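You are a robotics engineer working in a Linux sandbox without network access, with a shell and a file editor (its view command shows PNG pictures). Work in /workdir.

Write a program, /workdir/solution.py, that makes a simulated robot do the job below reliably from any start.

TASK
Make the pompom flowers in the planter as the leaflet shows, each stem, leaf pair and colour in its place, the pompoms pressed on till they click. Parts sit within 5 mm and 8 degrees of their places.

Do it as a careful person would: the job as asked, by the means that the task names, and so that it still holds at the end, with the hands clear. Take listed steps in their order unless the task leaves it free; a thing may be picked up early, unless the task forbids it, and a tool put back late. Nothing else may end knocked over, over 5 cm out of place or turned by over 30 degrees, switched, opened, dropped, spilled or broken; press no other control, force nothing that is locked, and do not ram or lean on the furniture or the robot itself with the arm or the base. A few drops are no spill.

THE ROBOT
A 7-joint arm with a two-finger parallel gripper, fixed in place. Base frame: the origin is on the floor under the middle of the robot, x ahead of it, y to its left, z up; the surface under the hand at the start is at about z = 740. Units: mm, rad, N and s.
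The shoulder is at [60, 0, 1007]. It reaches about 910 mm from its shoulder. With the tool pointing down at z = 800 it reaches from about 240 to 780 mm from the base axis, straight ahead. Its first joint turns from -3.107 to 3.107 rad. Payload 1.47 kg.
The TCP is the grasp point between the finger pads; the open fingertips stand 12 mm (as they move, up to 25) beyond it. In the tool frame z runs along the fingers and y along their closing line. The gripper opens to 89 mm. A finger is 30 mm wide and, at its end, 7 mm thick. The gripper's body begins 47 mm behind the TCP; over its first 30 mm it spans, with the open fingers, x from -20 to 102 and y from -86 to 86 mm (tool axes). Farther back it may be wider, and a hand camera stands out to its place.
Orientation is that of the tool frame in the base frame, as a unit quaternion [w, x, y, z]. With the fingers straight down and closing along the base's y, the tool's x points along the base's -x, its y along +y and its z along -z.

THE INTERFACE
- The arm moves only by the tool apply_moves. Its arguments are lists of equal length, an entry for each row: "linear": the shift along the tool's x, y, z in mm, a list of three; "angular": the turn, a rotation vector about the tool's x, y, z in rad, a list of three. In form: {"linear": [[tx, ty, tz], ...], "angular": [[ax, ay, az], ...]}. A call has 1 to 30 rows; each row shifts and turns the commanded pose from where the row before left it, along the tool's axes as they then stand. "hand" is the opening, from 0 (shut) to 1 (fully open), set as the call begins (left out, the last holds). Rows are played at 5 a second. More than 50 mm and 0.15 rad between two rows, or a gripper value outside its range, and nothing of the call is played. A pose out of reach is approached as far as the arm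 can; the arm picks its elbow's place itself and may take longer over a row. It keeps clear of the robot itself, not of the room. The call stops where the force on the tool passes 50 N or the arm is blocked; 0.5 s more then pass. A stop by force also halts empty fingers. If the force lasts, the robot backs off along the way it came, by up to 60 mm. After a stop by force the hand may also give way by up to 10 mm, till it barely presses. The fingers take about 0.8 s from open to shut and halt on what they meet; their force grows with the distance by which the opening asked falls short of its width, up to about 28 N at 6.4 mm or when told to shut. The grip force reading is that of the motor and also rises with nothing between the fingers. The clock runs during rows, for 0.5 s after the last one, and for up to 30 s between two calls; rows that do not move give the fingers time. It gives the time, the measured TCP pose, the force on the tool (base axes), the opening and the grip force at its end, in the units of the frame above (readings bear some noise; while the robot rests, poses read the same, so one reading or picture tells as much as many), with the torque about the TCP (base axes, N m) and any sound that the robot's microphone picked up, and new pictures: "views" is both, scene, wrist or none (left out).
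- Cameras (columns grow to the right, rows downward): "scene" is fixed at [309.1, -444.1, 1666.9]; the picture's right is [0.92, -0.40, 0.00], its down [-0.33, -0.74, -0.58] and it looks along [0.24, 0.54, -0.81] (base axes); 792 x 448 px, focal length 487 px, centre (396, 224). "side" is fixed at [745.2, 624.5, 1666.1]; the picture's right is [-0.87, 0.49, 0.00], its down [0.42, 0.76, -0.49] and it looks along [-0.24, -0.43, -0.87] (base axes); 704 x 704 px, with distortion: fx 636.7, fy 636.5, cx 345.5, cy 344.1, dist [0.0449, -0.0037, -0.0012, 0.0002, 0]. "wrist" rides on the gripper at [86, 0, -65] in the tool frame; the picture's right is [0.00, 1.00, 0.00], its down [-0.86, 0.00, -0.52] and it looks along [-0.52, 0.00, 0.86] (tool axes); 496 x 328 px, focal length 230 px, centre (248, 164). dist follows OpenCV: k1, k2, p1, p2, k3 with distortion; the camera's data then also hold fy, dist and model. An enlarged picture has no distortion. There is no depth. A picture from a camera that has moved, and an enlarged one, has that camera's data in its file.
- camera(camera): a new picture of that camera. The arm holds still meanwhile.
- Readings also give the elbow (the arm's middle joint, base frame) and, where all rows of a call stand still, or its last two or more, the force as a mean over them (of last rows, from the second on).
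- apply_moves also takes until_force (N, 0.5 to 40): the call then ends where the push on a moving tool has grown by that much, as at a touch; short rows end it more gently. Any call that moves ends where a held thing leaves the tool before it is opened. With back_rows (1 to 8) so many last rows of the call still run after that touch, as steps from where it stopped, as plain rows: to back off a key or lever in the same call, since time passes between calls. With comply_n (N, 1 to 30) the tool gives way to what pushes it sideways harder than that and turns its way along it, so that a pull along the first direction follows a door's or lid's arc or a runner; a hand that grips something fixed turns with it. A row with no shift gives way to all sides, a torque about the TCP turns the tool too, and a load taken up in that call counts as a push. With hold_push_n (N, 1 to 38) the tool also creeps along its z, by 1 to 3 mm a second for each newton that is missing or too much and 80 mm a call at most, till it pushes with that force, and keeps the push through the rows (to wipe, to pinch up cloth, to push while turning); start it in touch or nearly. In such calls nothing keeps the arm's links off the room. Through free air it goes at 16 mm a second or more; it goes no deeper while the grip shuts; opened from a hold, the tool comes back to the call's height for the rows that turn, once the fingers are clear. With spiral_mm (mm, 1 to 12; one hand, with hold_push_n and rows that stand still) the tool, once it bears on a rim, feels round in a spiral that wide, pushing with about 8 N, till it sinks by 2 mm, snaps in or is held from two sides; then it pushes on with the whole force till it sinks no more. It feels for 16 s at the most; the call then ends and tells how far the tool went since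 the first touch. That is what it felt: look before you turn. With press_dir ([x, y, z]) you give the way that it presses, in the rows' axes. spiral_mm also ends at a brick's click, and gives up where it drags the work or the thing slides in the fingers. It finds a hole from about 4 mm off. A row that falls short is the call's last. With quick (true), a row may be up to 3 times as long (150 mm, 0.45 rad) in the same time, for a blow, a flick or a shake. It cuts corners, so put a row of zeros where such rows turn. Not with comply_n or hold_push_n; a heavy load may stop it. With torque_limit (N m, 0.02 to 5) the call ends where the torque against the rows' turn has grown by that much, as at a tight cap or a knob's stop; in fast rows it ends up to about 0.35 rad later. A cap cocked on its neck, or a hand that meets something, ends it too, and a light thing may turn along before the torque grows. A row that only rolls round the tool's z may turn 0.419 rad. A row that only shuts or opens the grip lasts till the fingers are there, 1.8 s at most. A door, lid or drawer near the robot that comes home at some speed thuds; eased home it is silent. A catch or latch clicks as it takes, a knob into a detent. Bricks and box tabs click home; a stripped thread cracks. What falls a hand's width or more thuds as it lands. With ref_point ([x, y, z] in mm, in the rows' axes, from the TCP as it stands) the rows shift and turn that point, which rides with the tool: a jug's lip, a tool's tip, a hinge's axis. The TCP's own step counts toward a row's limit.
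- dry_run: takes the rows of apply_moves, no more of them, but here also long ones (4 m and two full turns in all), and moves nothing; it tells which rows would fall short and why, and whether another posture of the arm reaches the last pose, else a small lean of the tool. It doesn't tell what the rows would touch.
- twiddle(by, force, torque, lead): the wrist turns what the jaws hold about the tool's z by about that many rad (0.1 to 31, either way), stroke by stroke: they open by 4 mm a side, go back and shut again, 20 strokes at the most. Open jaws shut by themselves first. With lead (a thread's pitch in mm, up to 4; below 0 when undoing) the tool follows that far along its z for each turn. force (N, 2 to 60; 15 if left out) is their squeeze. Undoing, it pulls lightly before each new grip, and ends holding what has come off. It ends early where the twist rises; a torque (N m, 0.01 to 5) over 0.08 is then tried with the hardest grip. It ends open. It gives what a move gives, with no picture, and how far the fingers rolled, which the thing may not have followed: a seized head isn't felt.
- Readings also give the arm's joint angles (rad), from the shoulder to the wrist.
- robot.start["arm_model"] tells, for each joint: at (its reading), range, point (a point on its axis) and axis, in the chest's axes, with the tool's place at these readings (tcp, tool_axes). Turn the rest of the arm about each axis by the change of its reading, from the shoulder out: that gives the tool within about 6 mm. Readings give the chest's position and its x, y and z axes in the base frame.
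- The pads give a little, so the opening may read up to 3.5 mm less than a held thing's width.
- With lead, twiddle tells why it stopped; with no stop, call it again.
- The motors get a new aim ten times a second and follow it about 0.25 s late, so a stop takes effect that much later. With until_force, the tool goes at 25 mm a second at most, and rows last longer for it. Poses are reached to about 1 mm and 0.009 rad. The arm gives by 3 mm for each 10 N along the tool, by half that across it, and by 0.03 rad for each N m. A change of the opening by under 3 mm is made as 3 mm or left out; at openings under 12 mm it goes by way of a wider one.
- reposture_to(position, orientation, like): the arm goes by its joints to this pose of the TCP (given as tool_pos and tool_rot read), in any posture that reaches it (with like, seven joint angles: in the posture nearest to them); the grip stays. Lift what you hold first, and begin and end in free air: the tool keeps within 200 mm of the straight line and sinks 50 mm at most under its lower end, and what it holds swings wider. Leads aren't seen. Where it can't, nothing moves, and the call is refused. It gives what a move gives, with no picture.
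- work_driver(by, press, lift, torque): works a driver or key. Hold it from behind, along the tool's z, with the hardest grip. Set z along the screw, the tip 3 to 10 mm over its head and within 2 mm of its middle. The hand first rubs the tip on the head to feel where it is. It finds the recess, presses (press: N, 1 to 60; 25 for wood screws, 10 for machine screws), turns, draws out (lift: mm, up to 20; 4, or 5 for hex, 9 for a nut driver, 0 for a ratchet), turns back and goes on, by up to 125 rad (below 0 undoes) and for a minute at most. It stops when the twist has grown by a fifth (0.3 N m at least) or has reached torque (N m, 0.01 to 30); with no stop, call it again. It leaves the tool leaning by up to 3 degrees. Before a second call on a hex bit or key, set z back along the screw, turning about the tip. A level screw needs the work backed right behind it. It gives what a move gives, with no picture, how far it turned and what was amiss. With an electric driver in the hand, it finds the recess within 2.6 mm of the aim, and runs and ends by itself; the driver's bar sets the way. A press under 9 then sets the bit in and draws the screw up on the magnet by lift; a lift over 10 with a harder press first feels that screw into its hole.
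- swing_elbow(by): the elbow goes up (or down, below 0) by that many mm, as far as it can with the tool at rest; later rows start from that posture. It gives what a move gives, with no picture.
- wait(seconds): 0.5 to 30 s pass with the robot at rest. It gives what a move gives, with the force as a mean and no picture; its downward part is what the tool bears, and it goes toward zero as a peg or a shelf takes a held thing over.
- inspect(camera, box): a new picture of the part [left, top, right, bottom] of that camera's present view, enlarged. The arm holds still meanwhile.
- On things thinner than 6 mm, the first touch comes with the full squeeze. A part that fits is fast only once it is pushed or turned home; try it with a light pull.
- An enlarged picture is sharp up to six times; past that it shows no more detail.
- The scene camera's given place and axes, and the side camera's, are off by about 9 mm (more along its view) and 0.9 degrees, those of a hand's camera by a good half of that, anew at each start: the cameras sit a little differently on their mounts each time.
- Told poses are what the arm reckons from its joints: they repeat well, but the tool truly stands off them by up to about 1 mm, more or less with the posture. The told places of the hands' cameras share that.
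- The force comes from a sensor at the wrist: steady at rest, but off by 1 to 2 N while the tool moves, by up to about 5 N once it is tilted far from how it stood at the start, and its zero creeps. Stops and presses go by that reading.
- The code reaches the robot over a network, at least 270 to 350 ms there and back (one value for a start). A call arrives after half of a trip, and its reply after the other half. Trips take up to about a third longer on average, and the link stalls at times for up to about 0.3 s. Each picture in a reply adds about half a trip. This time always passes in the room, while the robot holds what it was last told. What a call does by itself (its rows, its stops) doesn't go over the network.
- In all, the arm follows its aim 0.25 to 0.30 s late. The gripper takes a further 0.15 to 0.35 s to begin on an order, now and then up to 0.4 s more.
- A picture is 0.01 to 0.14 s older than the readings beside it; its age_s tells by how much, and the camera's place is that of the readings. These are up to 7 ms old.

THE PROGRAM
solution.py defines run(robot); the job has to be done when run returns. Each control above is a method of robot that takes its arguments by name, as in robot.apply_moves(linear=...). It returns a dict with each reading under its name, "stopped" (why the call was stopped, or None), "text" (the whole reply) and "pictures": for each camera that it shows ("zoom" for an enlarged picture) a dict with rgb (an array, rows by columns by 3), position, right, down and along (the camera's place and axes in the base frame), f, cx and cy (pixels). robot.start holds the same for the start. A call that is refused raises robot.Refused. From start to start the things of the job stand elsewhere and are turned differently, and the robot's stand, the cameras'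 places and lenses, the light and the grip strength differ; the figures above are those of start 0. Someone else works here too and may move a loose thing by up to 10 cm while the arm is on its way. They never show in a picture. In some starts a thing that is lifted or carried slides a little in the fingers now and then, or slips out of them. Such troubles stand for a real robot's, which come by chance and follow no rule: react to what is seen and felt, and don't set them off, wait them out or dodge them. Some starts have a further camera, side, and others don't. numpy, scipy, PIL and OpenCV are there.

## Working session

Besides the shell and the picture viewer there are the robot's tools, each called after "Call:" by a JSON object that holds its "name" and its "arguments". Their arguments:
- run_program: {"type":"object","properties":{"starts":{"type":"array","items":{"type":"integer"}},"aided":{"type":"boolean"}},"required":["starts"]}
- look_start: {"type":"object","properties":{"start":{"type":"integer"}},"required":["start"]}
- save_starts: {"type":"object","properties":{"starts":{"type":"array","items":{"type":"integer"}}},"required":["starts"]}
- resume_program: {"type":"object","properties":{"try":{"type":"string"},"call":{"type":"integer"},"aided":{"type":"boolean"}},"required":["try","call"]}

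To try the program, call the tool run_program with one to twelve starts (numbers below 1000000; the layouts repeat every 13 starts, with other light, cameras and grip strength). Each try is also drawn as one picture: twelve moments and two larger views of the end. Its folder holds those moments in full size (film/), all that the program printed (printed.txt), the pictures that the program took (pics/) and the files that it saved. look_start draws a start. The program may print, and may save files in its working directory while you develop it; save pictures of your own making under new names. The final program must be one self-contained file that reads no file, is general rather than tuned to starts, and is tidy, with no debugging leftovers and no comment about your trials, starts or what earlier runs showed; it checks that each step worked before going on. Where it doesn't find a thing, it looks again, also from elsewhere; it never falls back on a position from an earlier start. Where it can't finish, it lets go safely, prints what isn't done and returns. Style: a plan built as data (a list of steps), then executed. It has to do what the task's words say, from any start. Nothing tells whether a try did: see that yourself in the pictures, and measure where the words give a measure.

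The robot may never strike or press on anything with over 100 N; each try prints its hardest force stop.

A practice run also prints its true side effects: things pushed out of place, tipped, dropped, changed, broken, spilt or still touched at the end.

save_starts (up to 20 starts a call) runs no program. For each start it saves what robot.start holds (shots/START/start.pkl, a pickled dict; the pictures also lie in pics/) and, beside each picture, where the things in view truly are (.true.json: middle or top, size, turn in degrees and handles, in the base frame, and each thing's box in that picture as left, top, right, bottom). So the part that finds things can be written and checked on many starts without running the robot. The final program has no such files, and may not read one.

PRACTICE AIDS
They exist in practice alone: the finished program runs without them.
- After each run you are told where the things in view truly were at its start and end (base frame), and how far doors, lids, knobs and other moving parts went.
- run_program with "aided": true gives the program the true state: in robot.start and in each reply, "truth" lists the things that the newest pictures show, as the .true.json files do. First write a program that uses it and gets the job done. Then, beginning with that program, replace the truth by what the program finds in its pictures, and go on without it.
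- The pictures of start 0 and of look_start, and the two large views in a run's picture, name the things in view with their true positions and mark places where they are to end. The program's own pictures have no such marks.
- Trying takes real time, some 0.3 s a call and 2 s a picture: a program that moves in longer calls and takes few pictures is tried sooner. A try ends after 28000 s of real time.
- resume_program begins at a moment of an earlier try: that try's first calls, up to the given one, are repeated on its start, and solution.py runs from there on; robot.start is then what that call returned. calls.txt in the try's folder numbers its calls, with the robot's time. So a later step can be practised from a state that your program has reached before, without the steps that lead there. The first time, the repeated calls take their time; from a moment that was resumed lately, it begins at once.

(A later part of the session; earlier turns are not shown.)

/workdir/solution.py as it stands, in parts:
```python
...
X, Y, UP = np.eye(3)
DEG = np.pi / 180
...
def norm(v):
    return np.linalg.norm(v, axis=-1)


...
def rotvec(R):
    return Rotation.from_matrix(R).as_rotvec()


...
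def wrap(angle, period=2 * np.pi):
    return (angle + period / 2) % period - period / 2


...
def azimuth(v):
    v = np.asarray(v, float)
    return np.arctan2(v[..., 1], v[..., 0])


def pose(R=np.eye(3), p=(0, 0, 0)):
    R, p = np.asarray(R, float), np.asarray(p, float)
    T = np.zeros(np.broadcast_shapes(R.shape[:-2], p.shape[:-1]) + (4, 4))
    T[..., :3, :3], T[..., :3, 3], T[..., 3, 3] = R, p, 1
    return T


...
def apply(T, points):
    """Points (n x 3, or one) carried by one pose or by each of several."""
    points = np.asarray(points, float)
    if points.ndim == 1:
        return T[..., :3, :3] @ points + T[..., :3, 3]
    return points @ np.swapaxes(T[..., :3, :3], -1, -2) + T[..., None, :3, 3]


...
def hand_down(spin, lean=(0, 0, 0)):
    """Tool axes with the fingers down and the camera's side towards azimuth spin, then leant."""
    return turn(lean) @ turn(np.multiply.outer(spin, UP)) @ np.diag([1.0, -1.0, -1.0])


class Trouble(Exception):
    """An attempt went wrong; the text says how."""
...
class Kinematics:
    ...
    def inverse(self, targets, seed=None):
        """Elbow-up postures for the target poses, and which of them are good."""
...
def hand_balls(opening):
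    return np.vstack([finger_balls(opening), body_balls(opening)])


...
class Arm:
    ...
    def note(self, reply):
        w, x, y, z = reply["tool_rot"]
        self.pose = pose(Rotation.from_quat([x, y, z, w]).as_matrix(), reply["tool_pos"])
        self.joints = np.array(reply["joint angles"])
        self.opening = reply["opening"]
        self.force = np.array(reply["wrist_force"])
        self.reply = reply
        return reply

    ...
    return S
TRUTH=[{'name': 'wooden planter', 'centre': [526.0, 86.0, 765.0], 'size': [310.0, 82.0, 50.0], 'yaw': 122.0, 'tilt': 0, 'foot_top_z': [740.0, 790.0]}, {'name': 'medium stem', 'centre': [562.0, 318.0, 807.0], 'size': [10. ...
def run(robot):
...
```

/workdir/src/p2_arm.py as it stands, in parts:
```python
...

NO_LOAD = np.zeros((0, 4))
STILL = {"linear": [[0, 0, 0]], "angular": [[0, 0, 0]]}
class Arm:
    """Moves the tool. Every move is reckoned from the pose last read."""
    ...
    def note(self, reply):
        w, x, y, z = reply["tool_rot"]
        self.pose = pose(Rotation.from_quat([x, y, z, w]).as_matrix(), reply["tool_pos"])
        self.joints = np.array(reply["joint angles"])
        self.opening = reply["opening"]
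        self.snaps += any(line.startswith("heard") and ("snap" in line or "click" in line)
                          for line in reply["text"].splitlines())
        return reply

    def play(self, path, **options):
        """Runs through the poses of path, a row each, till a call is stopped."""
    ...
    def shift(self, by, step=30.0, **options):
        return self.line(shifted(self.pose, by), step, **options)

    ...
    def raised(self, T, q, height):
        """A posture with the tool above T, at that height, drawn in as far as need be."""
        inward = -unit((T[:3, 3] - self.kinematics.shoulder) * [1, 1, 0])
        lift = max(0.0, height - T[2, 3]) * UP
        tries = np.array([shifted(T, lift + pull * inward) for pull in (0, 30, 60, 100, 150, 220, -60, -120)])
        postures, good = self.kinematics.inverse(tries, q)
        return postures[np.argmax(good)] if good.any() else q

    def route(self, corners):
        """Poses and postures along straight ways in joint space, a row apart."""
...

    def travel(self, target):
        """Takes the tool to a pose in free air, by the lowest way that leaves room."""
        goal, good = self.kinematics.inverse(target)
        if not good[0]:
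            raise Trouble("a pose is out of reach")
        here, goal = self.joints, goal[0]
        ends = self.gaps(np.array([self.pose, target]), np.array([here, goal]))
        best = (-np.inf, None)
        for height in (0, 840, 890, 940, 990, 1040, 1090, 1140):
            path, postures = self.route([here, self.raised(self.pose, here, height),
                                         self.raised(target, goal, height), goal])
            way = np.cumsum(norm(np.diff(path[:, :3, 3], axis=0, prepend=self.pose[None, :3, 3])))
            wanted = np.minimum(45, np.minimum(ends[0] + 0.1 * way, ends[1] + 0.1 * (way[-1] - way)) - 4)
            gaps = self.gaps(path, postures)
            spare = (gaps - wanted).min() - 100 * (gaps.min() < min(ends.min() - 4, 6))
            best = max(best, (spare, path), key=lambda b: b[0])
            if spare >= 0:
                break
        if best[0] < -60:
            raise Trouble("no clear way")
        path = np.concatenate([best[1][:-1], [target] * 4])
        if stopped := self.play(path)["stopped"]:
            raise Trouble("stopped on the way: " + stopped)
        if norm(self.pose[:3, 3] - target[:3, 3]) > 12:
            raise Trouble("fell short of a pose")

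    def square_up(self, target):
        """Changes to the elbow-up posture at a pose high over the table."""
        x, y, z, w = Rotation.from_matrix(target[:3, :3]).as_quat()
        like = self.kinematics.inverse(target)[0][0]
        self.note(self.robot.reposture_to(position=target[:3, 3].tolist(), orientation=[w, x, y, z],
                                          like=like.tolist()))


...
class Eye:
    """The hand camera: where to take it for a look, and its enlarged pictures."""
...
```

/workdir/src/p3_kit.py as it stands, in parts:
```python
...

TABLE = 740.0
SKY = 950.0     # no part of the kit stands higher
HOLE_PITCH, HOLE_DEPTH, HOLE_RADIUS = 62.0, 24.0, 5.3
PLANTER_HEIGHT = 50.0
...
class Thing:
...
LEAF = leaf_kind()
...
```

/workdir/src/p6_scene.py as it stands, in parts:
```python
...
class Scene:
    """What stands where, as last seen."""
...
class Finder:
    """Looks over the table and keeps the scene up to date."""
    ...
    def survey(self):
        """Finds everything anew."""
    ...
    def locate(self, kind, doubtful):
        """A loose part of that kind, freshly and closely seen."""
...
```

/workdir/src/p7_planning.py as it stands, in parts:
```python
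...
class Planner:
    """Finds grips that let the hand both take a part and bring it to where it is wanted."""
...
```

View /workdir/start0/pics/000_scene.png

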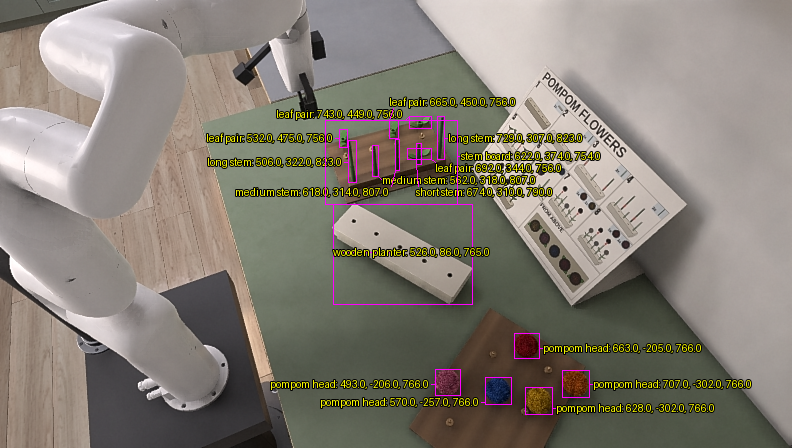

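View /workdir/start0/pics/000_side.png

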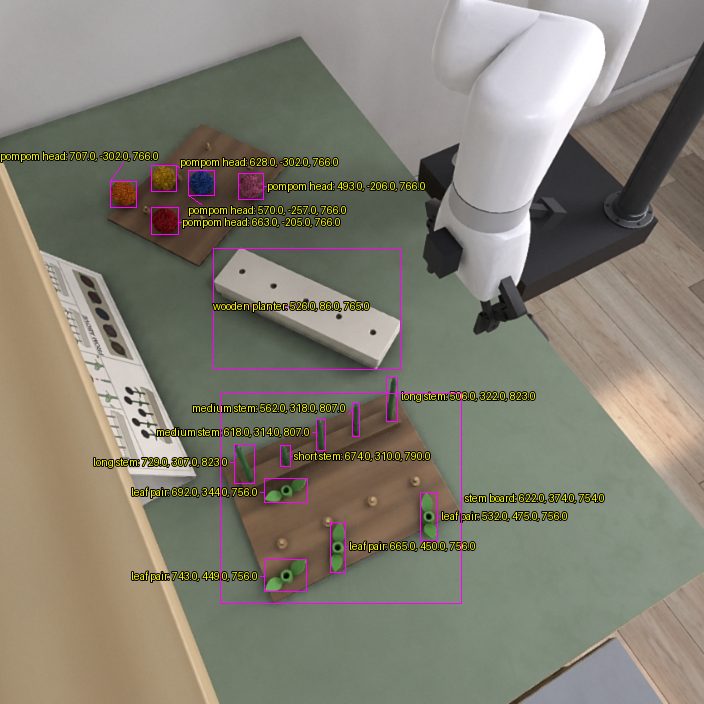

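```bash
cd /workdir; ls runs/015_start0 runs/015_start0/pics | head -40; head -c 1500 runs/015_start0/calls.txt; du -sh runs runs/015_start0; df -h . | tail -1; cat mont.py; ls -la runs/015_start0/pics | head -8; cat runs/015_start0/log.txt | head -20
```

```text
runs/015_start0:
calls.txt
film
film.png
log.txt
pics
printed.txt
solution.py

runs/015_start0/pics:
086_wrist.json
086_wrist.png
108_zoom.json
108_zoom.png
111_zoom.json
111_zoom.png
136_scene.json
136_scene.png
137_zoom.json
137_zoom.png
158_zoom.json
158_zoom.png
161_zoom.json
161_zoom.png
170_scene.json
170_scene.png
191_scene.json
191_scene.png
192_zoom.json
192_zoom.png
1 2.3 s reposture_to
2 4.3 s apply_moves
3 5.3 s apply_moves
4 9.5 s apply_moves
5 10.9 s apply_moves
6 12.0 s apply_moves
7 13.6 s apply_moves
8 14.7 s apply_moves
9 16.5 s apply_moves
10 18.6 s apply_moves
11 19.6 s apply_moves
12 20.1 s inspect
13 21.4 s apply_moves
14 22.5 s apply_moves
15 23.6 s apply_moves
16 27.5 s apply_moves
17 29.2 s apply_moves
18 30.2 s apply_moves
19 31.7 s apply_moves
20 32.0 s camera
21 33.2 s apply_moves
22 34.3 s apply_moves
23 37.6 s apply_moves
24 39.1 s apply_moves
25 40.1 s apply_moves
26 41.7 s apply_moves
27 42.8 s apply_moves
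28 44.9 s apply_moves
29 47.1 s apply_moves
30 48.1 s apply_moves
31 48.5 s inspect
32 49.7 s apply_moves
33 50.8 s apply_moves
34 51.8 s apply_moves
35 56.0 s apply_moves
36 57.7 s apply_moves
37 58.7 s apply_moves
38 60.2 s apply_moves
39 60.7 s camera
40 62.3 s apply_moves
41 63.3 s apply_moves
42 68.0 s apply_moves
43 69.4 s apply_moves
44 70.5 s apply_moves
45 72.2 s apply_moves
46 73.2 s apply_moves
47 74.5 s apply_moves
48 74.8 s inspect
49 79.2 s apply_moves
50 79.6 s inspect
51 81.1 s apply_moves
52 82.2 s apply_moves
53 83.2 s apply_moves
54 84.9 s apply_moves
55 86.6 s apply_moves
56 88.3 s apply_moves
57 90.0 s apply_moves
58 91.6 s apply_moves
59 93.3 s apply_moves
60 95.0 s apply_moves
61 96.0 s apply_moves
62 96.3 s camera
63 98.3 s apply_moves
64 98.7 s inspect
65 99.9 s apply_moves
66 100.9 s apply_moves
67 101.3 s camera
68 103.2 s apply_moves
69 104.2 s apply_moves
70 109.0 s apply_moves
71 110.467M	runs
/dev/vda        252G  1.9G   80G   3% /
import sys,glob
from PIL import Image
def mont(fs,out,cols=3,w=None):
    ims=[Image.open(f).convert('RGB') if isinstance(f,str) else Image.fromarray(f) for f in fs]
    if w: ims=[i.resize((w,int(i.height*w/i.width)),Image.LANCZOS) for i in ims]
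    a=max(i.width for i in ims);b=max(i.height for i in ims)
    W=Image.new('RGB',(a*cols,b*((len(ims)+cols-1)//cols)))
    for k,i in enumerate(ims): W.paste(i,(a*(k%cols),b*(k//cols)))
    W.save(out)
if __name__=='__main__':
    mont(sys.argv[4:],sys.argv[1],int(sys.argv[2]),int(sys.argv[3]))
total 2788
drwxr-xr-x 2 agent agent   4096 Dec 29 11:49 .
drwxr-xr-x 4 agent agent   4096 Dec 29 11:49 ..
-rw-r--r-- 1 agent agent    199 Jan  1  1970 086_wrist.json
-rw-r--r-- 1 agent agent 200575 Jan  1  1970 086_wrist.png
-rw-r--r-- 1 agent agent    195 Jan  1  1970 108_zoom.json
-rw-r--r-- 1 agent agent 197924 Jan  1  1970 108_zoom.png
-rw-r--r-- 1 agent agent    197 Jan  1  1970 111_zoom.json
pomgrip [ 493.  -205.9  773.2] F [ 0.1 -0.1  0. ] op 48.1 0.1  | []
pomgrip [ 493.  -205.8  773.2] F [ 0.  -0.2  0.2] op 44.1 0.1  | []
pomgrip [ 493.  -205.8  773.2] F [ 0.1 -0.1  0.1] op 40.7 0.5  | []
pomgrip [ 493.  -205.9  773.3] F [ 0.  -0.1  0.1] op 40.7 16.0  | []
pomgrip [ 493.  -205.9  773.3] F [ 0.  -0.2  0.1] op 40.7 16.2  | []
pomgrip [ 493.  -205.9  773.4] F [ 0.1 -0.1  0.3] op 40.7 26.4  | []
over [493.6 138.4 949.8] F [ 0.1 -0.2  0.2] op 40.7 26.9  | []
touch [494.1 139.2 936.4] F [ 0.1 -0.3  0.9] op 40.7 26.9 stopped in row 17: the force o | []
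press [494.5 139.4 936.1] F [ 0.  -0.3  3.1] op 40.7 27.0  | []
press [494.1 139.2 936. ] F [ 0.2 -0.3  4.6] op 40.7 26.9  | []
press [494.4 139.2 935.1] F [ 0.1 -0.2  5. ] op 40.7 27.0  | ['heard: snap']
press [494.8 139.6 935.2] F [-0.3 -0.5  7.8] op 40.7 27.0  | []
press [495.6 139.8 935. ] F [-0.2 -0.2  9.2] op 40.7 27.2  | []
press [495.8 139.7 934.9] F [ 0.2 -0.1 11.7] op 40.7 27.4  | []
press [496.1 139.5 934.1] F [ 0.1 -0.1 12.5] op 40.7 27.0  | []
press [496.  139.7 932.3] F [ 0.2 -0.2 12.2] op 40.7 26.9  | []
press [496.2 139.7 932.2] F [ 0.  -0.1 13.9] op 40.7 26.9  | []
press [495.9 140.2 930.1] F [ 0.1 -0.1 14. ] op 40.3 26.2  | []
press [496.9 140.  930. ] F [-0.1  0.  15.1] op 40.3 26.4  | []
press [496.7 139.9 928.4] F [ 0.2 -0.1 15.6] op 40.3 27.0  | []
```

```bash
cd /workdir; python - <<'EOF'
import re
p='src/p2_arm.py'; s=open(p).read()
old=s[s.index('    def travel(self, target):'):s.index('    def square_up(self, target):')]
new='''    def lowest(self, poses):
        """The height of the lowest point of hand and load at each pose."""
        balls = np.vstack([hand_balls(self.opening), self.load])
        return (apply(poses, balls[:, :3])[..., 2] - balls[:, 3]).min(-1)

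    def way_to(self, target):
        """Poses that lead to the target with room to spare: over everything, unless it is near."""
        goal, good = self.kinematics.inverse(target)
        if not good[0]:
            raise Trouble("a pose is out of reach")
        here, goal, ends = self.joints, goal[0], np.array([self.pose, target])
        room = self.gaps(ends, np.array([here, goal]))
        high = SKY + (ends[:, 2, 3] - self.lowest(ends)).max()
        near = norm((target - self.pose)[:2, 3]) < 60
        best = (-np.inf, None)
        for height in [0] * int(near) + [high, high + 50, high + 100, high - 50]:
            path, postures = self.route([here, self.raised(self.pose, here, height),
                                         self.raised(target, goal, height), goal])
            way = np.cumsum(norm(np.diff(path[:, :3, 3], axis=0, prepend=self.pose[None, :3, 3])))
            wanted = np.minimum(40, np.minimum(room[0] + 0.1 * way, room[1] + 0.1 * (way[-1] - way)) - 4)
            gaps = self.gaps(path, postures)
            spare = (gaps - wanted).min() - 100 * (gaps.min() < min(room.min() - 4, 6))
            best = max(best, (spare, path), key=lambda b: b[0])
            if spare >= 0:
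                break
        if best[0] < -60:
            raise Trouble("no clear way")
        return np.concatenate([best[1][:-1], [target] * 3])

    def travel(self, target):
        """Takes the tool to a pose in free air. Coming down among things, it feels its way."""
        path = self.way_to(target)
        rising = np.cumprod(np.diff(path[:, 2, 3], prepend=self.pose[2, 3]) > 5) > 0
        free = np.flatnonzero(np.r_[True, rising | (self.lowest(path) > SKY - 25)])[-1]
        for part, options in ((path[:free], {}), (path[free:], {"until_force": 12})):
            if len(part) and (stopped := self.play(part, **options)["stopped"]):
                raise Trouble("stopped on the way: " + stopped)
        if norm(self.pose[:3, 3] - target[:3, 3]) > 12:
            raise Trouble("fell short of a pose")

    def ease(self, point, target):
        """Brings a point of the tool frame down to 2 mm over the target. The arm ignores corrections
        under a millimetre, so these ride on short steps down."""
        for height, gain in ((8, 1.0), (5, 0.6), (2, 0.5)):
            miss = target + height * UP - apply(self.pose, point)
            if stopped := self.shift(miss * [gain, gain, 1], 5, until_force=6)["stopped"]:
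                return stopped
        return None

'''
s=s.replace(old,new); open(p,'w').write(s)
p='src/p3_kit.py'; s=open(p).read()
s=s.replace("TABLE = 740.0\nSKY = 950.0     # no part of the kit stands higher\n","")
open(p,'w').write(s)
p='src/p2_arm.py'; s=open(p).read()
s=s.replace("NO_LOAD = np.zeros((0, 4))","TABLE = 740.0\nSKY = 950.0     # no part of the kit stands higher\nNO_LOAD = np.zeros((0, 4))")
open(p,'w').write(s)
EOF
cat > dev_log.py <<'EOF'


# ================= development logging (not part of the solution)
import pickle as _pk, time as _tm, traceback as _tb, functools as _ft, builtins as _bi
np.set_printoptions(precision=1, suppress=True, linewidth=200)
class _L:
    out = None; n = 0; truth = []; t = 0; pics = 0; views = {}
def _say(*a):
    if _L.out: _bi.print('%4d %5.0f' % (_L.n, _L.t), *a, file=_L.out, flush=True)
def print(*a):
    _say('PRINT', *a); _bi.print(_L.n, *a)
def _tr(r):
    t = r.get('truth')
    if t is None: return
    t = t['things'] if isinstance(t, dict) else t
    if t: _L.truth = t
class _Proxy:
    def __init__(self, robot, record=True):
        self._r = robot; self.start = robot.start; self.Refused = robot.Refused; _tr(robot.start)
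        self._f = open('rec.pkl', 'wb') if record else None
        self._dump('start', {}, robot.start)
    def _dump(self, name, kw, r):
        if not self._f: return
        r = dict(r); r['pictures'] = {k: {**p, 'rgb': None} for k, p in (r.get('pictures') or {}).items()}
        _pk.dump((name, kw, r), self._f); self._f.flush()
    def __getattr__(self, name):
        def call(**kw):
            r = getattr(self._r, name)(**kw); _L.n += 1; _L.t = r.get('t', _L.t); _tr(r); self._dump(name, kw, r)
            _L.pics += bool(r.get('pictures'))
            heard = [l for l in r['text'].splitlines() if l.startswith('heard')]
            if r.get('stopped') or heard:
                _say('   !', np.array(r['tool_pos']), 'F', r['wrist_force'], 'op', r['opening'], (r['stopped'] or '')[:110], *heard)
            return r
        return call
def _true(part, k=None):
    name = 'pompom head' if part.kind in POMPOMS else part.kind.name
    c = [t for t in _L.truth if t['name'] == name]
    if not c: return ''
    t = min(c, key=lambda t: norm(part.centre - t['centre']))
    s = ' err%s tilt %s' % (part.centre - t['centre'], t['tilt'])
    return s + (' dyaw %.1f' % (wrap(azimuth(part.pose[:3, 0]) - t['yaw'] * DEG, np.pi) / DEG) if part.kind is LEAF else '')
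def _d(x):
    if isinstance(x, Thing): return '<%s %s tilt %.1f%s%s>' % (x.kind.name, x.centre, x.tilt / DEG, ' yaw %.0f' % (azimuth(x.pose[:3, 0]) / DEG) if x.kind not in POMPOMS + STEMS else '', _true(x))
    if isinstance(x, Grip): return '<grip w%.0f o%.0f cost %.1f at %s axis %s>' % (x.width, x.opening, x.cost, x.hold[:3, 3], np.round(x.hold[:3, 2] * 100))
    if isinstance(x, Kind): return x.name
    if isinstance(x, View): return 'V'
    if isinstance(x, Fit): return '<fit %.2f>' % x.share
    if isinstance(x, (list, tuple)): return '[' + ' '.join(_d(y) for y in x[:16]) + ']'
    if isinstance(x, np.ndarray): return str(x[:3, 3]) if x.shape == (4, 4) else str(x) if x.size < 5 else 'array%s' % (x.shape,)
    if isinstance(x, float): return '%.2f' % x
    if type(x).__name__ == 'Step': return '%s@%d' % (x.kind.name, x.hole)
    if callable(x): return 'f'
    return str(x)[:60]
def _trace(cls, names):
    for name in names.split():
        if not hasattr(cls, name): continue
        def wrap_(f, name=name):
            @_ft.wraps(f)
            def g(self, *a, **k):
                t0 = _tm.process_time(); n0 = _L.n
                try: r = f(self, *a, **k)
                except Exception as e:
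                    _say(name, *map(_d, a), 'RAISED', repr(e)[:150]); raise
                _say(name, *map(_d, a), '->', _d(r), '(from %d, cpu %.1f)' % (n0, _tm.process_time() - t0)); return r
            return g
        setattr(cls, name, wrap_(getattr(cls, name)))
_refit = refit
def refit(part, views, palette, reach, trust, **o):
    f = _refit(part, views, palette, reach, trust, **o)
    if len(views) == 1 or _L.__dict__.get('all'):
        new = Thing(part.kind, f.pose)
        _say('    refit', part.kind.name, 'share %.2f' % f.share, 'moved', new.centre - part.centre, 'turned', rotvec(f.pose[:3, :3] @ part.pose[:3, :3].T) / DEG, _d(new))
    return f
_trace(Finder, 'survey calibrate examine locate orient inspect find_planter_again planter_in_place')
_trace(Planner, 'choose')
if 'Hand' in globals():
    _trace(Hand, 'take lay_down let_go')
    _trace(Builder, 'do mount lower press aim turn_flower rearrange recover confirm review')
_run = run
def run(robot, record=True):
    _L.out = open('log.txt', 'w'); t0 = _tm.time()
    try: _run(_Proxy(robot, record))
    except Exception:
        _say(_tb.format_exc()); _bi.print(_tb.format_exc()[-600:])
        if not record: raise
    _bi.print('calls', _L.n, 'pics', _L.pics, 'sim %.0f real %.0f cpu %.0f' % (_L.t, _tm.time() - t0, _tm.process_time()))
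EOF
cat > dev_exp3.py <<'EOF'

def run(robot):
    scene = Scene(); arm = Arm(robot, scene.solids); eye = Eye(arm); finder = Finder(eye, scene); planner = Planner(arm, scene)
    arm.square_up(pose(hand_down(np.pi/2*np.sign(-arm.joints[6])), [480, arm.pose[1,3]*0.5, 1060]))
    finder.survey()
    _say('planter', scene.planter[:3,3], azimuth(scene.planter[:3,0])/DEG, _d(scene.boards), _d(scene.leaflet))
    robot.camera(camera='scene')
    for p in scene.loose: _say('  ', _d(p))
    print(sorted(p.kind.name[:4] for p in scene.loose))
    for kind in POMPOMS:
        finder.locate(kind, False)
EOF
cat src/p[1-7]*.py dev_exp3.py dev_log.py > solution.py; python -c "import solution"
```

```text
(no output)
```

Call:
{"name": "run_program", "arguments": {"starts": [0,8,9,2], "aided": true}}

```text
start 0: the program ran to its end; ended at 480 s after 209 calls; force stops 0; side effects: none; picture: runs/016_start0/film.png
truly, at the start (base frame, mm): wooden planter middle [526.0, 86.0, 765.0], turned 122.0 degrees; medium stem middle [562.0, 318.0, 807.0], turned -94.0 degrees; leaf pair middle [743.0, 449.0, 756.0], turned 7.0 degrees; long stem middle [729.0, 307.0, 823.0], turned -94.0 degrees; leaf pair middle [692.0, 344.0, 756.0], turned -2.0 degrees; short stem middle [674.0, 310.0, 790.0], turned -94.0 degrees; long stem middle [506.0, 322.0, 823.0], turned -94.0 degrees; leaf pair middle [665.0, 450.0, 756.0], turned -125.0 degrees; medium stem middle [618.0, 314.0, 807.0], turned -94.0 degrees; leaf pair middle [532.0, 475.0, 756.0], turned 65.0 degrees; pompom head middle [628.0, -302.0, 766.0], turned -179.0 degrees; pompom head middle [493.0, -206.0, 766.0], turned -6.0 degrees; pompom head middle [570.0, -257.0, 766.0], turned 18.0 degrees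; pompom head middle [663.0, -205.0, 766.0], turned 95.0 degrees; pompom head middle [707.0, -302.0, 766.0], turned -151.0 degrees; stem board middle [622.0, 374.0, 754.0], turned -94.0 degrees
truly, at the end (base frame, mm): wooden planter middle [526.0, 86.0, 765.0], turned 122.0 degrees; medium stem middle [562.0, 318.0, 807.0], turned -94.0 degrees; leaf pair middle [743.0, 449.0, 756.0], turned 7.0 degrees; long stem middle [729.0, 307.0, 823.0], turned -94.0 degrees; leaf pair middle [692.0, 344.0, 756.0], turned -2.0 degrees; short stem middle [674.0, 310.0, 790.0], turned -94.0 degrees; long stem middle [506.0, 322.0, 823.0], turned -94.0 degrees; leaf pair middle [665.0, 450.0, 756.0], turned -125.0 degrees; medium stem middle [618.0, 314.0, 807.0], turned -94.0 degrees; leaf pair middle [532.0, 475.0, 756.0], turned 65.0 degrees; pompom head middle [628.0, -302.0, 766.0], turned -179.0 degrees; pompom head middle [493.0, -206.0, 766.0], turned -6.0 degrees; pompom head middle [570.0, -257.0, 766.0], turned 18.0 degrees; pompom head middle [663.0, -205.0, 766.0], turned 95.0 degrees; pompom head middle [707.0, -302.0, 766.0], turned -151.0 degrees; pompom board middle [575.0, -264.0, 750.0], turned -60.0 degrees
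63 ['blue', 'leaf', 'leaf', 'leaf', 'leaf', 'long', 'long', 'medi', 'medi', 'oran', 'pink', 'red ', 'shor', 'yell']
Traceback (most recent call last):
  File "solution.py", line 1654, in run
    try: _run(_Proxy(robot, record))
         ~~~~^^^^^^^^^^^^^^^^^^^^^^^
  File "solution.py", line 1572, in run
    finder.locate(kind, False)
    ~~~~~~~~~~~~~^^^^^^^^^^^^^
  File "solution.py", line 1633, in g
    try: r = f(self, *a, **k)
             ~^^^^^^^^^^^^^^^
  File "solution.py", line 1371, in locate
    raise Trouble(f"no {kind.name} is found")
<run_path>.Trouble: no blue pompom is found

calls 209 pics 104 sim 479 real 219 cpu 40

start 8: the program ran to its end; ended at 873 s after 316 calls; force stops 0; side effects: none; picture: runs/016_start8/film.png
truly, at the start (base frame, mm): wooden planter middle [552.0, 69.0, 765.0], turned -56.0 degrees; medium stem middle [549.0, 301.0, 807.0], turned -87.0 degrees; leaf pair middle [703.0, 463.0, 756.0], turned -123.0 degrees; long stem middle [716.0, 308.0, 823.0], turned -87.0 degrees; leaf pair middle [624.0, 435.0, 756.0], turned 15.0 degrees; short stem middle [660.0, 306.0, 790.0], turned -87.0 degrees; long stem middle [493.0, 298.0, 823.0], turned -87.0 degrees; leaf pair middle [582.0, 370.0, 756.0], turned 121.0 degrees; medium stem middle [605.0, 303.0, 807.0], turned -87.0 degrees; leaf pair middle [517.0, 433.0, 756.0], turned 94.0 degrees; pompom head middle [730.0, -73.0, 761.0], turned -166.0 degrees; pompom head middle [603.0, -271.0, 766.0], turned 142.0 degrees; pompom head middle [542.0, -107.0, 761.0], turned -135.0 degrees; pompom head middle [374.0, -349.0, 761.0], turned 157.0 degrees; pompom head middle [555.0, -463.0, 761.0], turned 112.0 degrees; stem board middle [602.0, 363.0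, 754.0], turned -87.0 degrees
truly, at the end (base frame, mm): wooden planter middle [552.0, 69.0, 765.0], turned -56.0 degrees; medium stem middle [549.0, 301.0, 807.0], turned -87.0 degrees; leaf pair middle [703.0, 463.0, 756.0], turned -123.0 degrees; long stem middle [716.0, 308.0, 823.0], turned -87.0 degrees; leaf pair middle [624.0, 435.0, 756.0], turned 15.0 degrees; short stem middle [660.0, 306.0, 790.0], turned -87.0 degrees; long stem middle [493.0, 298.0, 823.0], turned -87.0 degrees; leaf pair middle [582.0, 370.0, 756.0], turned 121.0 degrees; medium stem middle [605.0, 303.0, 807.0], turned -87.0 degrees; leaf pair middle [517.0, 433.0, 756.0], turned 94.0 degrees; pompom head middle [730.0, -73.0, 761.0], turned -166.0 degrees; pompom head middle [603.0, -271.0, 766.0], turned 142.0 degrees; pompom head middle [542.0, -107.0, 761.0], turned -135.0 degrees; pompom head middle [374.0, -349.0, 761.0], turned 157.0 degrees; pompom head middle [555.0, -463.0, 761.0], turned 112.0 degrees; pompom board middle [621.0, -244.0, 750.0], turned -90.0 degrees
56 ['blue', 'leaf', 'leaf', 'leaf', 'leaf', 'long', 'long', 'medi', 'medi', 'oran', 'pink', 'red ', 'shor', 'yell']
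Traceback (most recent call last):
  File "solution.py", line 1654, in run
    try: _run(_Proxy(robot, record))
         ~~~~^^^^^^^^^^^^^^^^^^^^^^^
  File "solution.py", line 1572, in run
    finder.locate(kind, False)
    ~~~~~~~~~~~~~^^^^^^^^^^^^^
  File "solution.py", line 1633, in g
    try: r = f(self, *a, **k)
             ~^^^^^^^^^^^^^^^
  File "solution.py", line 1371, in locate
    raise Trouble(f"no {kind.name} is found")
<run_path>.Trouble: no yellow pompom is found

calls 316 pics 146 sim 872 real 386 cpu 55

start 9: the program ran to its end; ended at 348 s after 129 calls; force stops 0; side effects: none; picture: runs/016_start9/film.png
truly, at the start (base frame, mm): wooden planter middle [536.0, -3.0, 765.0], turned 152.0 degrees; medium stem middle [554.0, 206.0, 807.0], turned -87.0 degrees; leaf pair middle [557.0, 127.0, 749.0], turned -172.0 degrees; long stem middle [722.0, 216.0, 823.0], turned -87.0 degrees; leaf pair middle [640.0, 387.0, 752.0], turned -69.0 degrees; short stem middle [666.0, 213.0, 790.0], turned -87.0 degrees; long stem middle [498.0, 203.0, 823.0], turned -87.0 degrees; leaf pair middle [532.0, 369.0, 756.0], turned 95.0 degrees; medium stem middle [610.0, 210.0, 807.0], turned -87.0 degrees; leaf pair middle [732.0, 346.0, 756.0], turned -153.0 degrees; pompom head middle [517.0, -338.0, 766.0], turned -41.0 degrees; pompom head middle [574.0, -169.0, 761.0], turned 172.0 degrees; pompom head middle [632.0, -402.0, 766.0], turned -24.0 degrees; pompom head middle [791.0, -343.0, 760.0], turned -18.0 degrees; pompom head middle [501.0, -437.0, 766.0], turned 135.0 degrees; pompom board middle [565.0, -377.0, 750.0], turned -96.0 degrees
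truly, at the end (base frame, mm): wooden planter middle [536.0, -3.0, 765.0], turned 152.0 degrees; medium stem middle [554.0, 206.0, 807.0], turned -87.0 degrees; leaf pair middle [557.0, 127.0, 749.0], turned -172.0 degrees; long stem middle [722.0, 216.0, 823.0], turned -87.0 degrees; leaf pair middle [640.0, 387.0, 752.0], turned -69.0 degrees; short stem middle [666.0, 213.0, 790.0], turned -87.0 degrees; long stem middle [498.0, 203.0, 823.0], turned -87.0 degrees; leaf pair middle [532.0, 369.0, 756.0], turned 95.0 degrees; medium stem middle [610.0, 210.0, 807.0], turned -87.0 degrees; leaf pair middle [732.0, 346.0, 756.0], turned -153.0 degrees; pompom head middle [517.0, -338.0, 766.0], turned -41.0 degrees; pompom head middle [574.0, -169.0, 761.0], turned 172.0 degrees; pompom head middle [632.0, -402.0, 766.0], turned -24.0 degrees; pompom head middle [791.0, -343.0, 760.0], turned -18.0 degrees; pompom head middle [501.0, -437.0, 766.0], turned 135.0 degrees; pompom board middle [565.0, -377.0, 750.0], turned -96.0 degrees
47 ['blue', 'leaf', 'leaf', 'leaf', 'leaf', 'long', 'long', 'medi', 'medi', 'oran', 'pink', 'red ', 'shor', 'yell']
point, radius, directions)
           ~~~~~~~~~~~~~~~~~^^^^^^^^^^^^^^^^^^^^^^^
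  File "solution.py", line 1219, in from_the_sky
    return self.eye.look(point, radius, places, blockers, self.scene.solids() + [UP_TO_THE_SKY])
           ~~~~~~~~~~~~~^^^^^^^^^^^^^^^^^^^^^^^^^^^^^^^^^^^^^^^^^^^^^^^^^^^^^^^^^^^^^^^^^^^^^^^^
  File "solution.py", line 554, in look
    self.arm.travel(target)
    ~~~~~~~~~~~~~~~^^^^^^^^
  File "solution.py", line 368, in travel
    path = self.way_to(target)
  File "solution.py", line 363, in way_to
    raise Trouble("no clear way")
<run_path>.Trouble: no clear way

calls 129 pics 61 sim 347 real 143 cpu 18

start 2: the program ran to its end; ended at 903 s after 345 calls; force stops 0; side effects: none; picture: runs/016_start2/film.png
truly, at the start (base frame, mm): wooden planter middle [511.0, 6.0, 765.0], turned 128.0 degrees; medium stem middle [567.0, 252.0, 807.0], turned -90.0 degrees; leaf pair middle [555.0, 385.0, 756.0], turned -142.0 degrees; long stem middle [735.0, 252.0, 823.0], turned -90.0 degrees; leaf pair middle [739.0, 413.0, 756.0], turned 168.0 degrees; short stem middle [679.0, 252.0, 790.0], turned -90.0 degrees; long stem middle [511.0, 252.0, 823.0], turned -90.0 degrees; leaf pair middle [636.0, 351.0, 756.0], turned -126.0 degrees; medium stem middle [623.0, 252.0, 807.0], turned -90.0 degrees; leaf pair middle [466.0, 425.0, 750.0], turned 146.0 degrees; pompom head middle [623.0, -245.0, 766.0], turned 110.0 degrees; pompom head middle [657.0, -350.0, 767.0], turned 68.0 degrees; pompom head middle [723.0, -207.0, 766.0], turned 170.0 degrees; pompom head middle [531.0, -198.0, 766.0], turned -178.0 degrees; pompom head middle [521.0, -294.0, 766.0], turned -112.0 degrees; pompom board middle [623.0, -277.0, 750.0], turned -89.0 degrees
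truly, at the end (base frame, mm): wooden planter middle [511.0, 6.0, 765.0], turned 128.0 degrees; medium stem middle [567.0, 252.0, 807.0], turned -90.0 degrees; leaf pair middle [555.0, 385.0, 756.0], turned -142.0 degrees; long stem middle [735.0, 252.0, 823.0], turned -90.0 degrees; leaf pair middle [739.0, 413.0, 756.0], turned 168.0 degrees; short stem middle [679.0, 252.0, 790.0], turned -90.0 degrees; long stem middle [511.0, 252.0, 823.0], turned -90.0 degrees; leaf pair middle [636.0, 351.0, 756.0], turned -126.0 degrees; medium stem middle [623.0, 252.0, 807.0], turned -90.0 degrees; leaf pair middle [466.0, 425.0, 750.0], turned 146.0 degrees; pompom head middle [623.0, -245.0, 766.0], turned 110.0 degrees; pompom head middle [657.0, -350.0, 767.0], turned 68.0 degrees; pompom head middle [723.0, -207.0, 766.0], turned 170.0 degrees; pompom head middle [531.0, -198.0, 766.0], turned -178.0 degrees; pompom head middle [521.0, -294.0, 766.0], turned -112.0 degrees; pompom board middle [623.0, -277.0, 750.0], turned -89.0 degrees
56 ['blue', 'leaf', 'leaf', 'leaf', 'leaf', 'long', 'long', 'medi', 'medi', 'oran', 'pink', 'red ', 'shor', 'yell']
calls 345 pics 161 sim 903 real 396 cpu 47
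```

```bash
cd /workdir; cut -c1-260 runs/016_start0/log.txt | grep -v "^ \{2,4\}[A-Za-z~^]" | head -50; ls runs/016_start0/pics | wc -l; ls -la runs/016_start0
```

```text
  21    49 calibrate [530.4  79.1 790. ] -> [525.3  87.2 790. ] (from 10, cpu 0.6)
  31    71 examine [561.2 322.8 810. ] 125 -> [[<medium stem [617.4 315.7 806. ] tilt 0.2 err[-0.6  1.7 -1. ] tilt 0> <short stem [673.4 312.1 789.8] tilt 0.4 err[-0.6  2.1 -0.2] tilt 0> <medium stem [561.5 319.3 805.9] tilt 0.2 err[-0.5  1.3 -1.1] tilt 0>] [V
  37    82 examine [503.5 327.  810. ] 125 -> [[<long stem [505.6 322.5 819.7] tilt 0.4 err[-0.4  0.5 -3.3] tilt 0> <medium stem [561.6 319.2 806.3] tilt 0.3 err[-0.4  1.2 -0.7] tilt 0>] [V V V]] (from 31, cpu 0.4)
  43    94 examine [713.6 320.8 810. ] 125 -> [[<leaf pair [691.5 345.3 756.3] tilt 2.8 yaw 178 err[-0.5  1.3  0.3] tilt 0 dyaw 0.2> <long stem [729.  307.9 823. ] tilt 0.1 err[0.  0.9 0. ] tilt 0> <medium stem [617.4 315.2 804.7] tilt 0.1 err[-0.6  1.2 -2.3] 
  49   106 examine [524.6 458.5 810. ] 125 -> [[<leaf pair [532.  476.7 755. ] tilt 0.4 yaw -115 err[-0.   1.7 -1. ] tilt 0 dyaw 0.1>] [V V V]] (from 43, cpu 1.5)
  56   124 examine [649.8 435.2 810. ] 125 -> [[<leaf pair [664.7 451.7 756.1] tilt 2.1 yaw -125 err[-0.3  1.7  0.1] tilt 0 dyaw 0.4> <leaf pair [531.8 476.8 756.6] tilt 2.6 yaw -115 err[-0.2  1.8  0.6] tilt 0 dyaw -0.2> <leaf pair [691.7 345.4 755.5] tilt 0.9
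  62   138 examine [727. 443. 810.] 125 -> [[<leaf pair [742.8 449.9 756.4] tilt 2.9 yaw 7 err[-0.2  0.9  0.4] tilt 0 dyaw 0.2> <leaf pair [664.5 451.2 756.7] tilt 0.9 yaw -124 err[-0.5  1.2  0.7] tilt 0 dyaw 0.6>] [V V V]] (from 56, cpu 1.6)
  62   138 survey -> None (from 2, cpu 11.8)
  62   138 planter [525.3  87.2 790. ] -57.57198526362819 [<pompom board [ 574.8 -262.4  743. ] tilt 0.0 yaw -60> <stem board [621.1 374.8 743. ] tilt 0.0 yaw -94 err[ -0.9   0.8 -11. ] tilt 0>] [<leaflet [943.8  52.9 835.1] tilt 0.0 yaw 2>]
  63   138    <pink pompom [ 491.6 -204.6  764. ] tilt 0.0 err[-1.4  1.4 -2. ] tilt 0>
  63   138    <yellow pompom [ 629.2 -300.9  764. ] tilt 0.0 err[ 1.2  1.1 -2. ] tilt 0>
  63   138    <red pompom [ 665.  -202.8  764. ] tilt 0.0 err[ 2.   2.2 -2. ] tilt 0>
  63   138    <orange pompom [ 709.5 -301.7  764. ] tilt 0.0 err[ 2.5  0.3 -2. ] tilt 0>
  63   138    <blue pompom [ 569.8 -256.2  764. ] tilt 0.0 err[-0.2  0.8 -2. ] tilt 0>
  63   138    <long stem [505.6 322.5 819.7] tilt 0.4 err[-0.4  0.5 -3.3] tilt 0>
  63   138    <medium stem [561.6 319.2 806.3] tilt 0.3 err[-0.4  1.2 -0.7] tilt 0>
  63   138    <long stem [729.  307.9 823. ] tilt 0.1 err[0.  0.9 0. ] tilt 0>
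  63   138    <medium stem [617.4 315.2 804.7] tilt 0.1 err[-0.6  1.2 -2.3] tilt 0>
  63   138    <short stem [673.4 311.7 789.4] tilt 0.3 err[-0.6  1.7 -0.6] tilt 0>
  63   138    <leaf pair [531.8 476.8 756.6] tilt 2.6 yaw -115 err[-0.2  1.8  0.6] tilt 0 dyaw -0.2>
  63   138    <leaf pair [691.7 345.4 755.5] tilt 0.9 yaw 178 err[-0.3  1.4 -0.5] tilt 0 dyaw 0.4>
  63   138    <leaf pair [742.8 449.9 756.4] tilt 2.9 yaw 7 err[-0.2  0.9  0.4] tilt 0 dyaw 0.2>
  63   138    <leaf pair [664.5 451.2 756.7] tilt 0.9 yaw -124 err[-0.5  1.2  0.7] tilt 0 dyaw 0.6>
  63   138 PRINT ['blue', 'leaf', 'leaf', 'leaf', 'leaf', 'long', 'long', 'medi', 'medi', 'oran', 'pink', 'red ', 'shor', 'yell']
  69   153 examine [ 569.8 -256.2  764. ] 60.72 -> [[] [V V V]] (from 63, cpu 0.6)
  89   202 examine [633.9 323.1 810. ] 125 -> [[<leaf pair [691.7 345.5 755.7] tilt 1.1 yaw -2 err[-0.3  1.5 -0.3] tilt 0 dyaw 0.4> <medium stem [617.6 315.5 806. ] tilt 0.4 err[-0.4  1.5 -1. ] tilt 0> <medium stem [561.5 319.3 805.8] tilt 0.3 err[-0.5  1.3 -1
  95   215 examine [506.  324.4 810. ] 125 -> [[<long stem [505.9 322.4 821.6] tilt 0.2 err[-0.1  0.4 -1.4] tilt 0> <medium stem [561.8 319.  805.7] tilt 0.1 err[-0.2  1.  -1.3] tilt 0>] [V V V]] (from 89, cpu 0.4)
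 101   227 examine [742.7 307.9 810. ] 125 -> [[<leaf pair [691.6 345.4 756.1] tilt 3.0 yaw 179 err[-0.4  1.4  0.1] tilt 0 dyaw 0.5> <long stem [729.3 307.9 822.8] tilt 0.2 err[ 0.3  0.9 -0.2] tilt 0> <short stem [673.4 311.6 789. ] tilt 0.1 err[-0.6  1.6 -1. 
 107   240 examine [525.4 476.6 810. ] 125 -> [[<leaf pair [532.1 476.9 755. ] tilt 1.6 yaw 65 err[ 0.1  1.9 -1. ] tilt 0 dyaw -0.1>] [V V V]] (from 101, cpu 1.2)
 113   252 examine [686.7 446.2 810. ] 125 -> [[<leaf pair [743.  450.  755.8] tilt 1.5 yaw -173 err[-0.   1.  -0.2] tilt 0 dyaw 0.1> <leaf pair [664.9 451.5 755.3] tilt 1.5 yaw -125 err[-0.1  1.5 -0.7] tilt 0 dyaw 0.4>] [V V V]] (from 107, cpu 1.6)
 113   252 survey -> None (from 69, cpu 8.6)
 119   269 examine [ 571.7 -255.2  764. ] 60.72 -> [[] [V V V]] (from 113, cpu 0.5)
 137   312 examine [559.5 324.7 810. ] 125 -> [[<long stem [505.5 322.7 821.5] tilt 0.2 err[-0.5  0.7 -1.5] tilt 0> <medium stem [617.3 315.6 806. ] tilt 0.4 err[-0.7  1.6 -1. ] tilt 0> <medium stem [561.5 318.8 804.8] tilt 0.4 err[-0.5  0.8 -2.2] tilt 0>] [V 
 143   324 examine [528.9 458.8 810. ] 125 -> [[<leaf pair [531.8 476.8 754.5] tilt 1.3 yaw -115 err[-0.2  1.8 -1.5] tilt 0 dyaw -0.1>] [V V V]] (from 137, cpu 0.8)
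 149   338 examine [651.3 433.8 810. ] 125 -> [[<leaf pair [691.6 345.2 755.8] tilt 0.8 yaw 178 err[-0.4  1.2 -0.2] tilt 0 dyaw 0.4> <leaf pair [664.5 451.6 755.9] tilt 0.6 yaw -125 err[-0.5  1.6 -0.1] tilt 0 dyaw 0.5>] [V V V]] (from 143, cpu 2.1)
 155   353 examine [728.  442.3 810. ] 125 -> [[<leaf pair [664.5 451.6 756.3] tilt 1.2 yaw -125 err[-0.5  1.6  0.3] tilt 0 dyaw 0.2> <leaf pair [742.9 450.2 755.6] tilt 1.6 yaw 7 err[-0.1  1.2 -0.4] tilt 0 dyaw 0.1>] [V V V]] (from 149, cpu 1.6)
 161   369 examine [712.8 311.9 810. ] 125 -> [[<leaf pair [691.3 345.4 755.7] tilt 1.1 yaw -1 err[-0.7  1.4 -0.3] tilt 0 dyaw 0.6> <long stem [729.2 308.  823. ] tilt 0.2 err[ 0.2  1.  -0. ] tilt 0> <short stem [673.  311.9 789.1] tilt 0.4 err[-1.   1.9 -0.9]
 161   369 survey -> None (from 119, cpu 9.2)
 167   384 examine [ 570.5 -256.6  764. ] 60.72 -> [[] [V V V]] (from 161, cpu 0.5)
 185   428 examine [561.4 323.2 810. ] 125 -> [[<long stem [505.5 322.7 821. ] tilt 0.2 err[-0.5  0.7 -2. ] tilt 0> <medium stem [617.2 315.6 806.2] tilt 0.3 err[-0.8  1.6 -0.8] tilt 0> <medium stem [561.3 319.3 804.1] tilt 0.7 err[-0.7  1.3 -2.9] tilt 0>] [V 
 191   439 examine [521.  457.2 810. ] 125 -> [[<leaf pair [531.9 476.7 755. ] tilt 0.4 yaw -115 err[-0.1  1.7 -1. ] tilt 0 dyaw -0.2>] [V V V]] (from 185, cpu 0.6)
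 197   453 examine [688.4 438.6 810. ] 125 -> [[<leaf pair [742.9 450.6 755.8] tilt 2.0 yaw -173 err[-0.1  1.6 -0.2] tilt 0 dyaw 0.2> <leaf pair [664.4 451.9 756.3] tilt 1.0 yaw 55 err[-0.6  1.9  0.3] tilt 0 dyaw 0.3>] [V V V]] (from 191, cpu 1.8)
 203   467 examine [672.8 325.7 810. ] 125 -> [[<leaf pair [691.3 345.1 756. ] tilt 2.2 yaw 178 err[-0.7  1.1  0. ] tilt 0 dyaw 0.3> <long stem [728.9 307.7 823. ] tilt 0.1 err[-0.1  0.7 -0. ] tilt 0> <medium stem [617.1 315.5 801.3] tilt 0.4 err[-0.9  1.5 -5.
 203   467 survey -> None (from 167, cpu 7.6)
 209   479 examine [ 571.1 -254.9  764. ] 60.72 -> [[] [V V V]] (from 203, cpu 0.7)
 209   479 locate blue pompom False RAISED Trouble('no blue pompom is found')
 209   479 Traceback (most recent call last):
         ~~~~^^^^^^^^^^^^^^^^^^^^^^^
             ~^^^^^^^^^^^^^^^
<run_path>.Trouble: no blue pompom is found
214
total 2228
drwxr-xr-x  4 agent agent    4096 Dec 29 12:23 .
drwxr-xr-x 33 agent agent    4096 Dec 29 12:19 ..
-rw-r--r--  1 agent agent    4425 Jan  1  1970 calls.txt
drwxr-xr-x  2 agent agent    4096 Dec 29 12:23 film
-rw-r--r--  1 agent agent 1438614 Jan  1  1970 film.png
-rw-r--r--  1 agent agent    8011 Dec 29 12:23 log.txt
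drwxr-xr-x  2 agent agent   12288 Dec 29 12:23 pics
-rw-r--r--  1 agent agent     642 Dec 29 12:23 printed.txt
-rw-r--r--  1 agent agent  711488 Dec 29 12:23 rec.pkl
-rw-r--r--  1 agent agent   78233 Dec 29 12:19 solution.py
```

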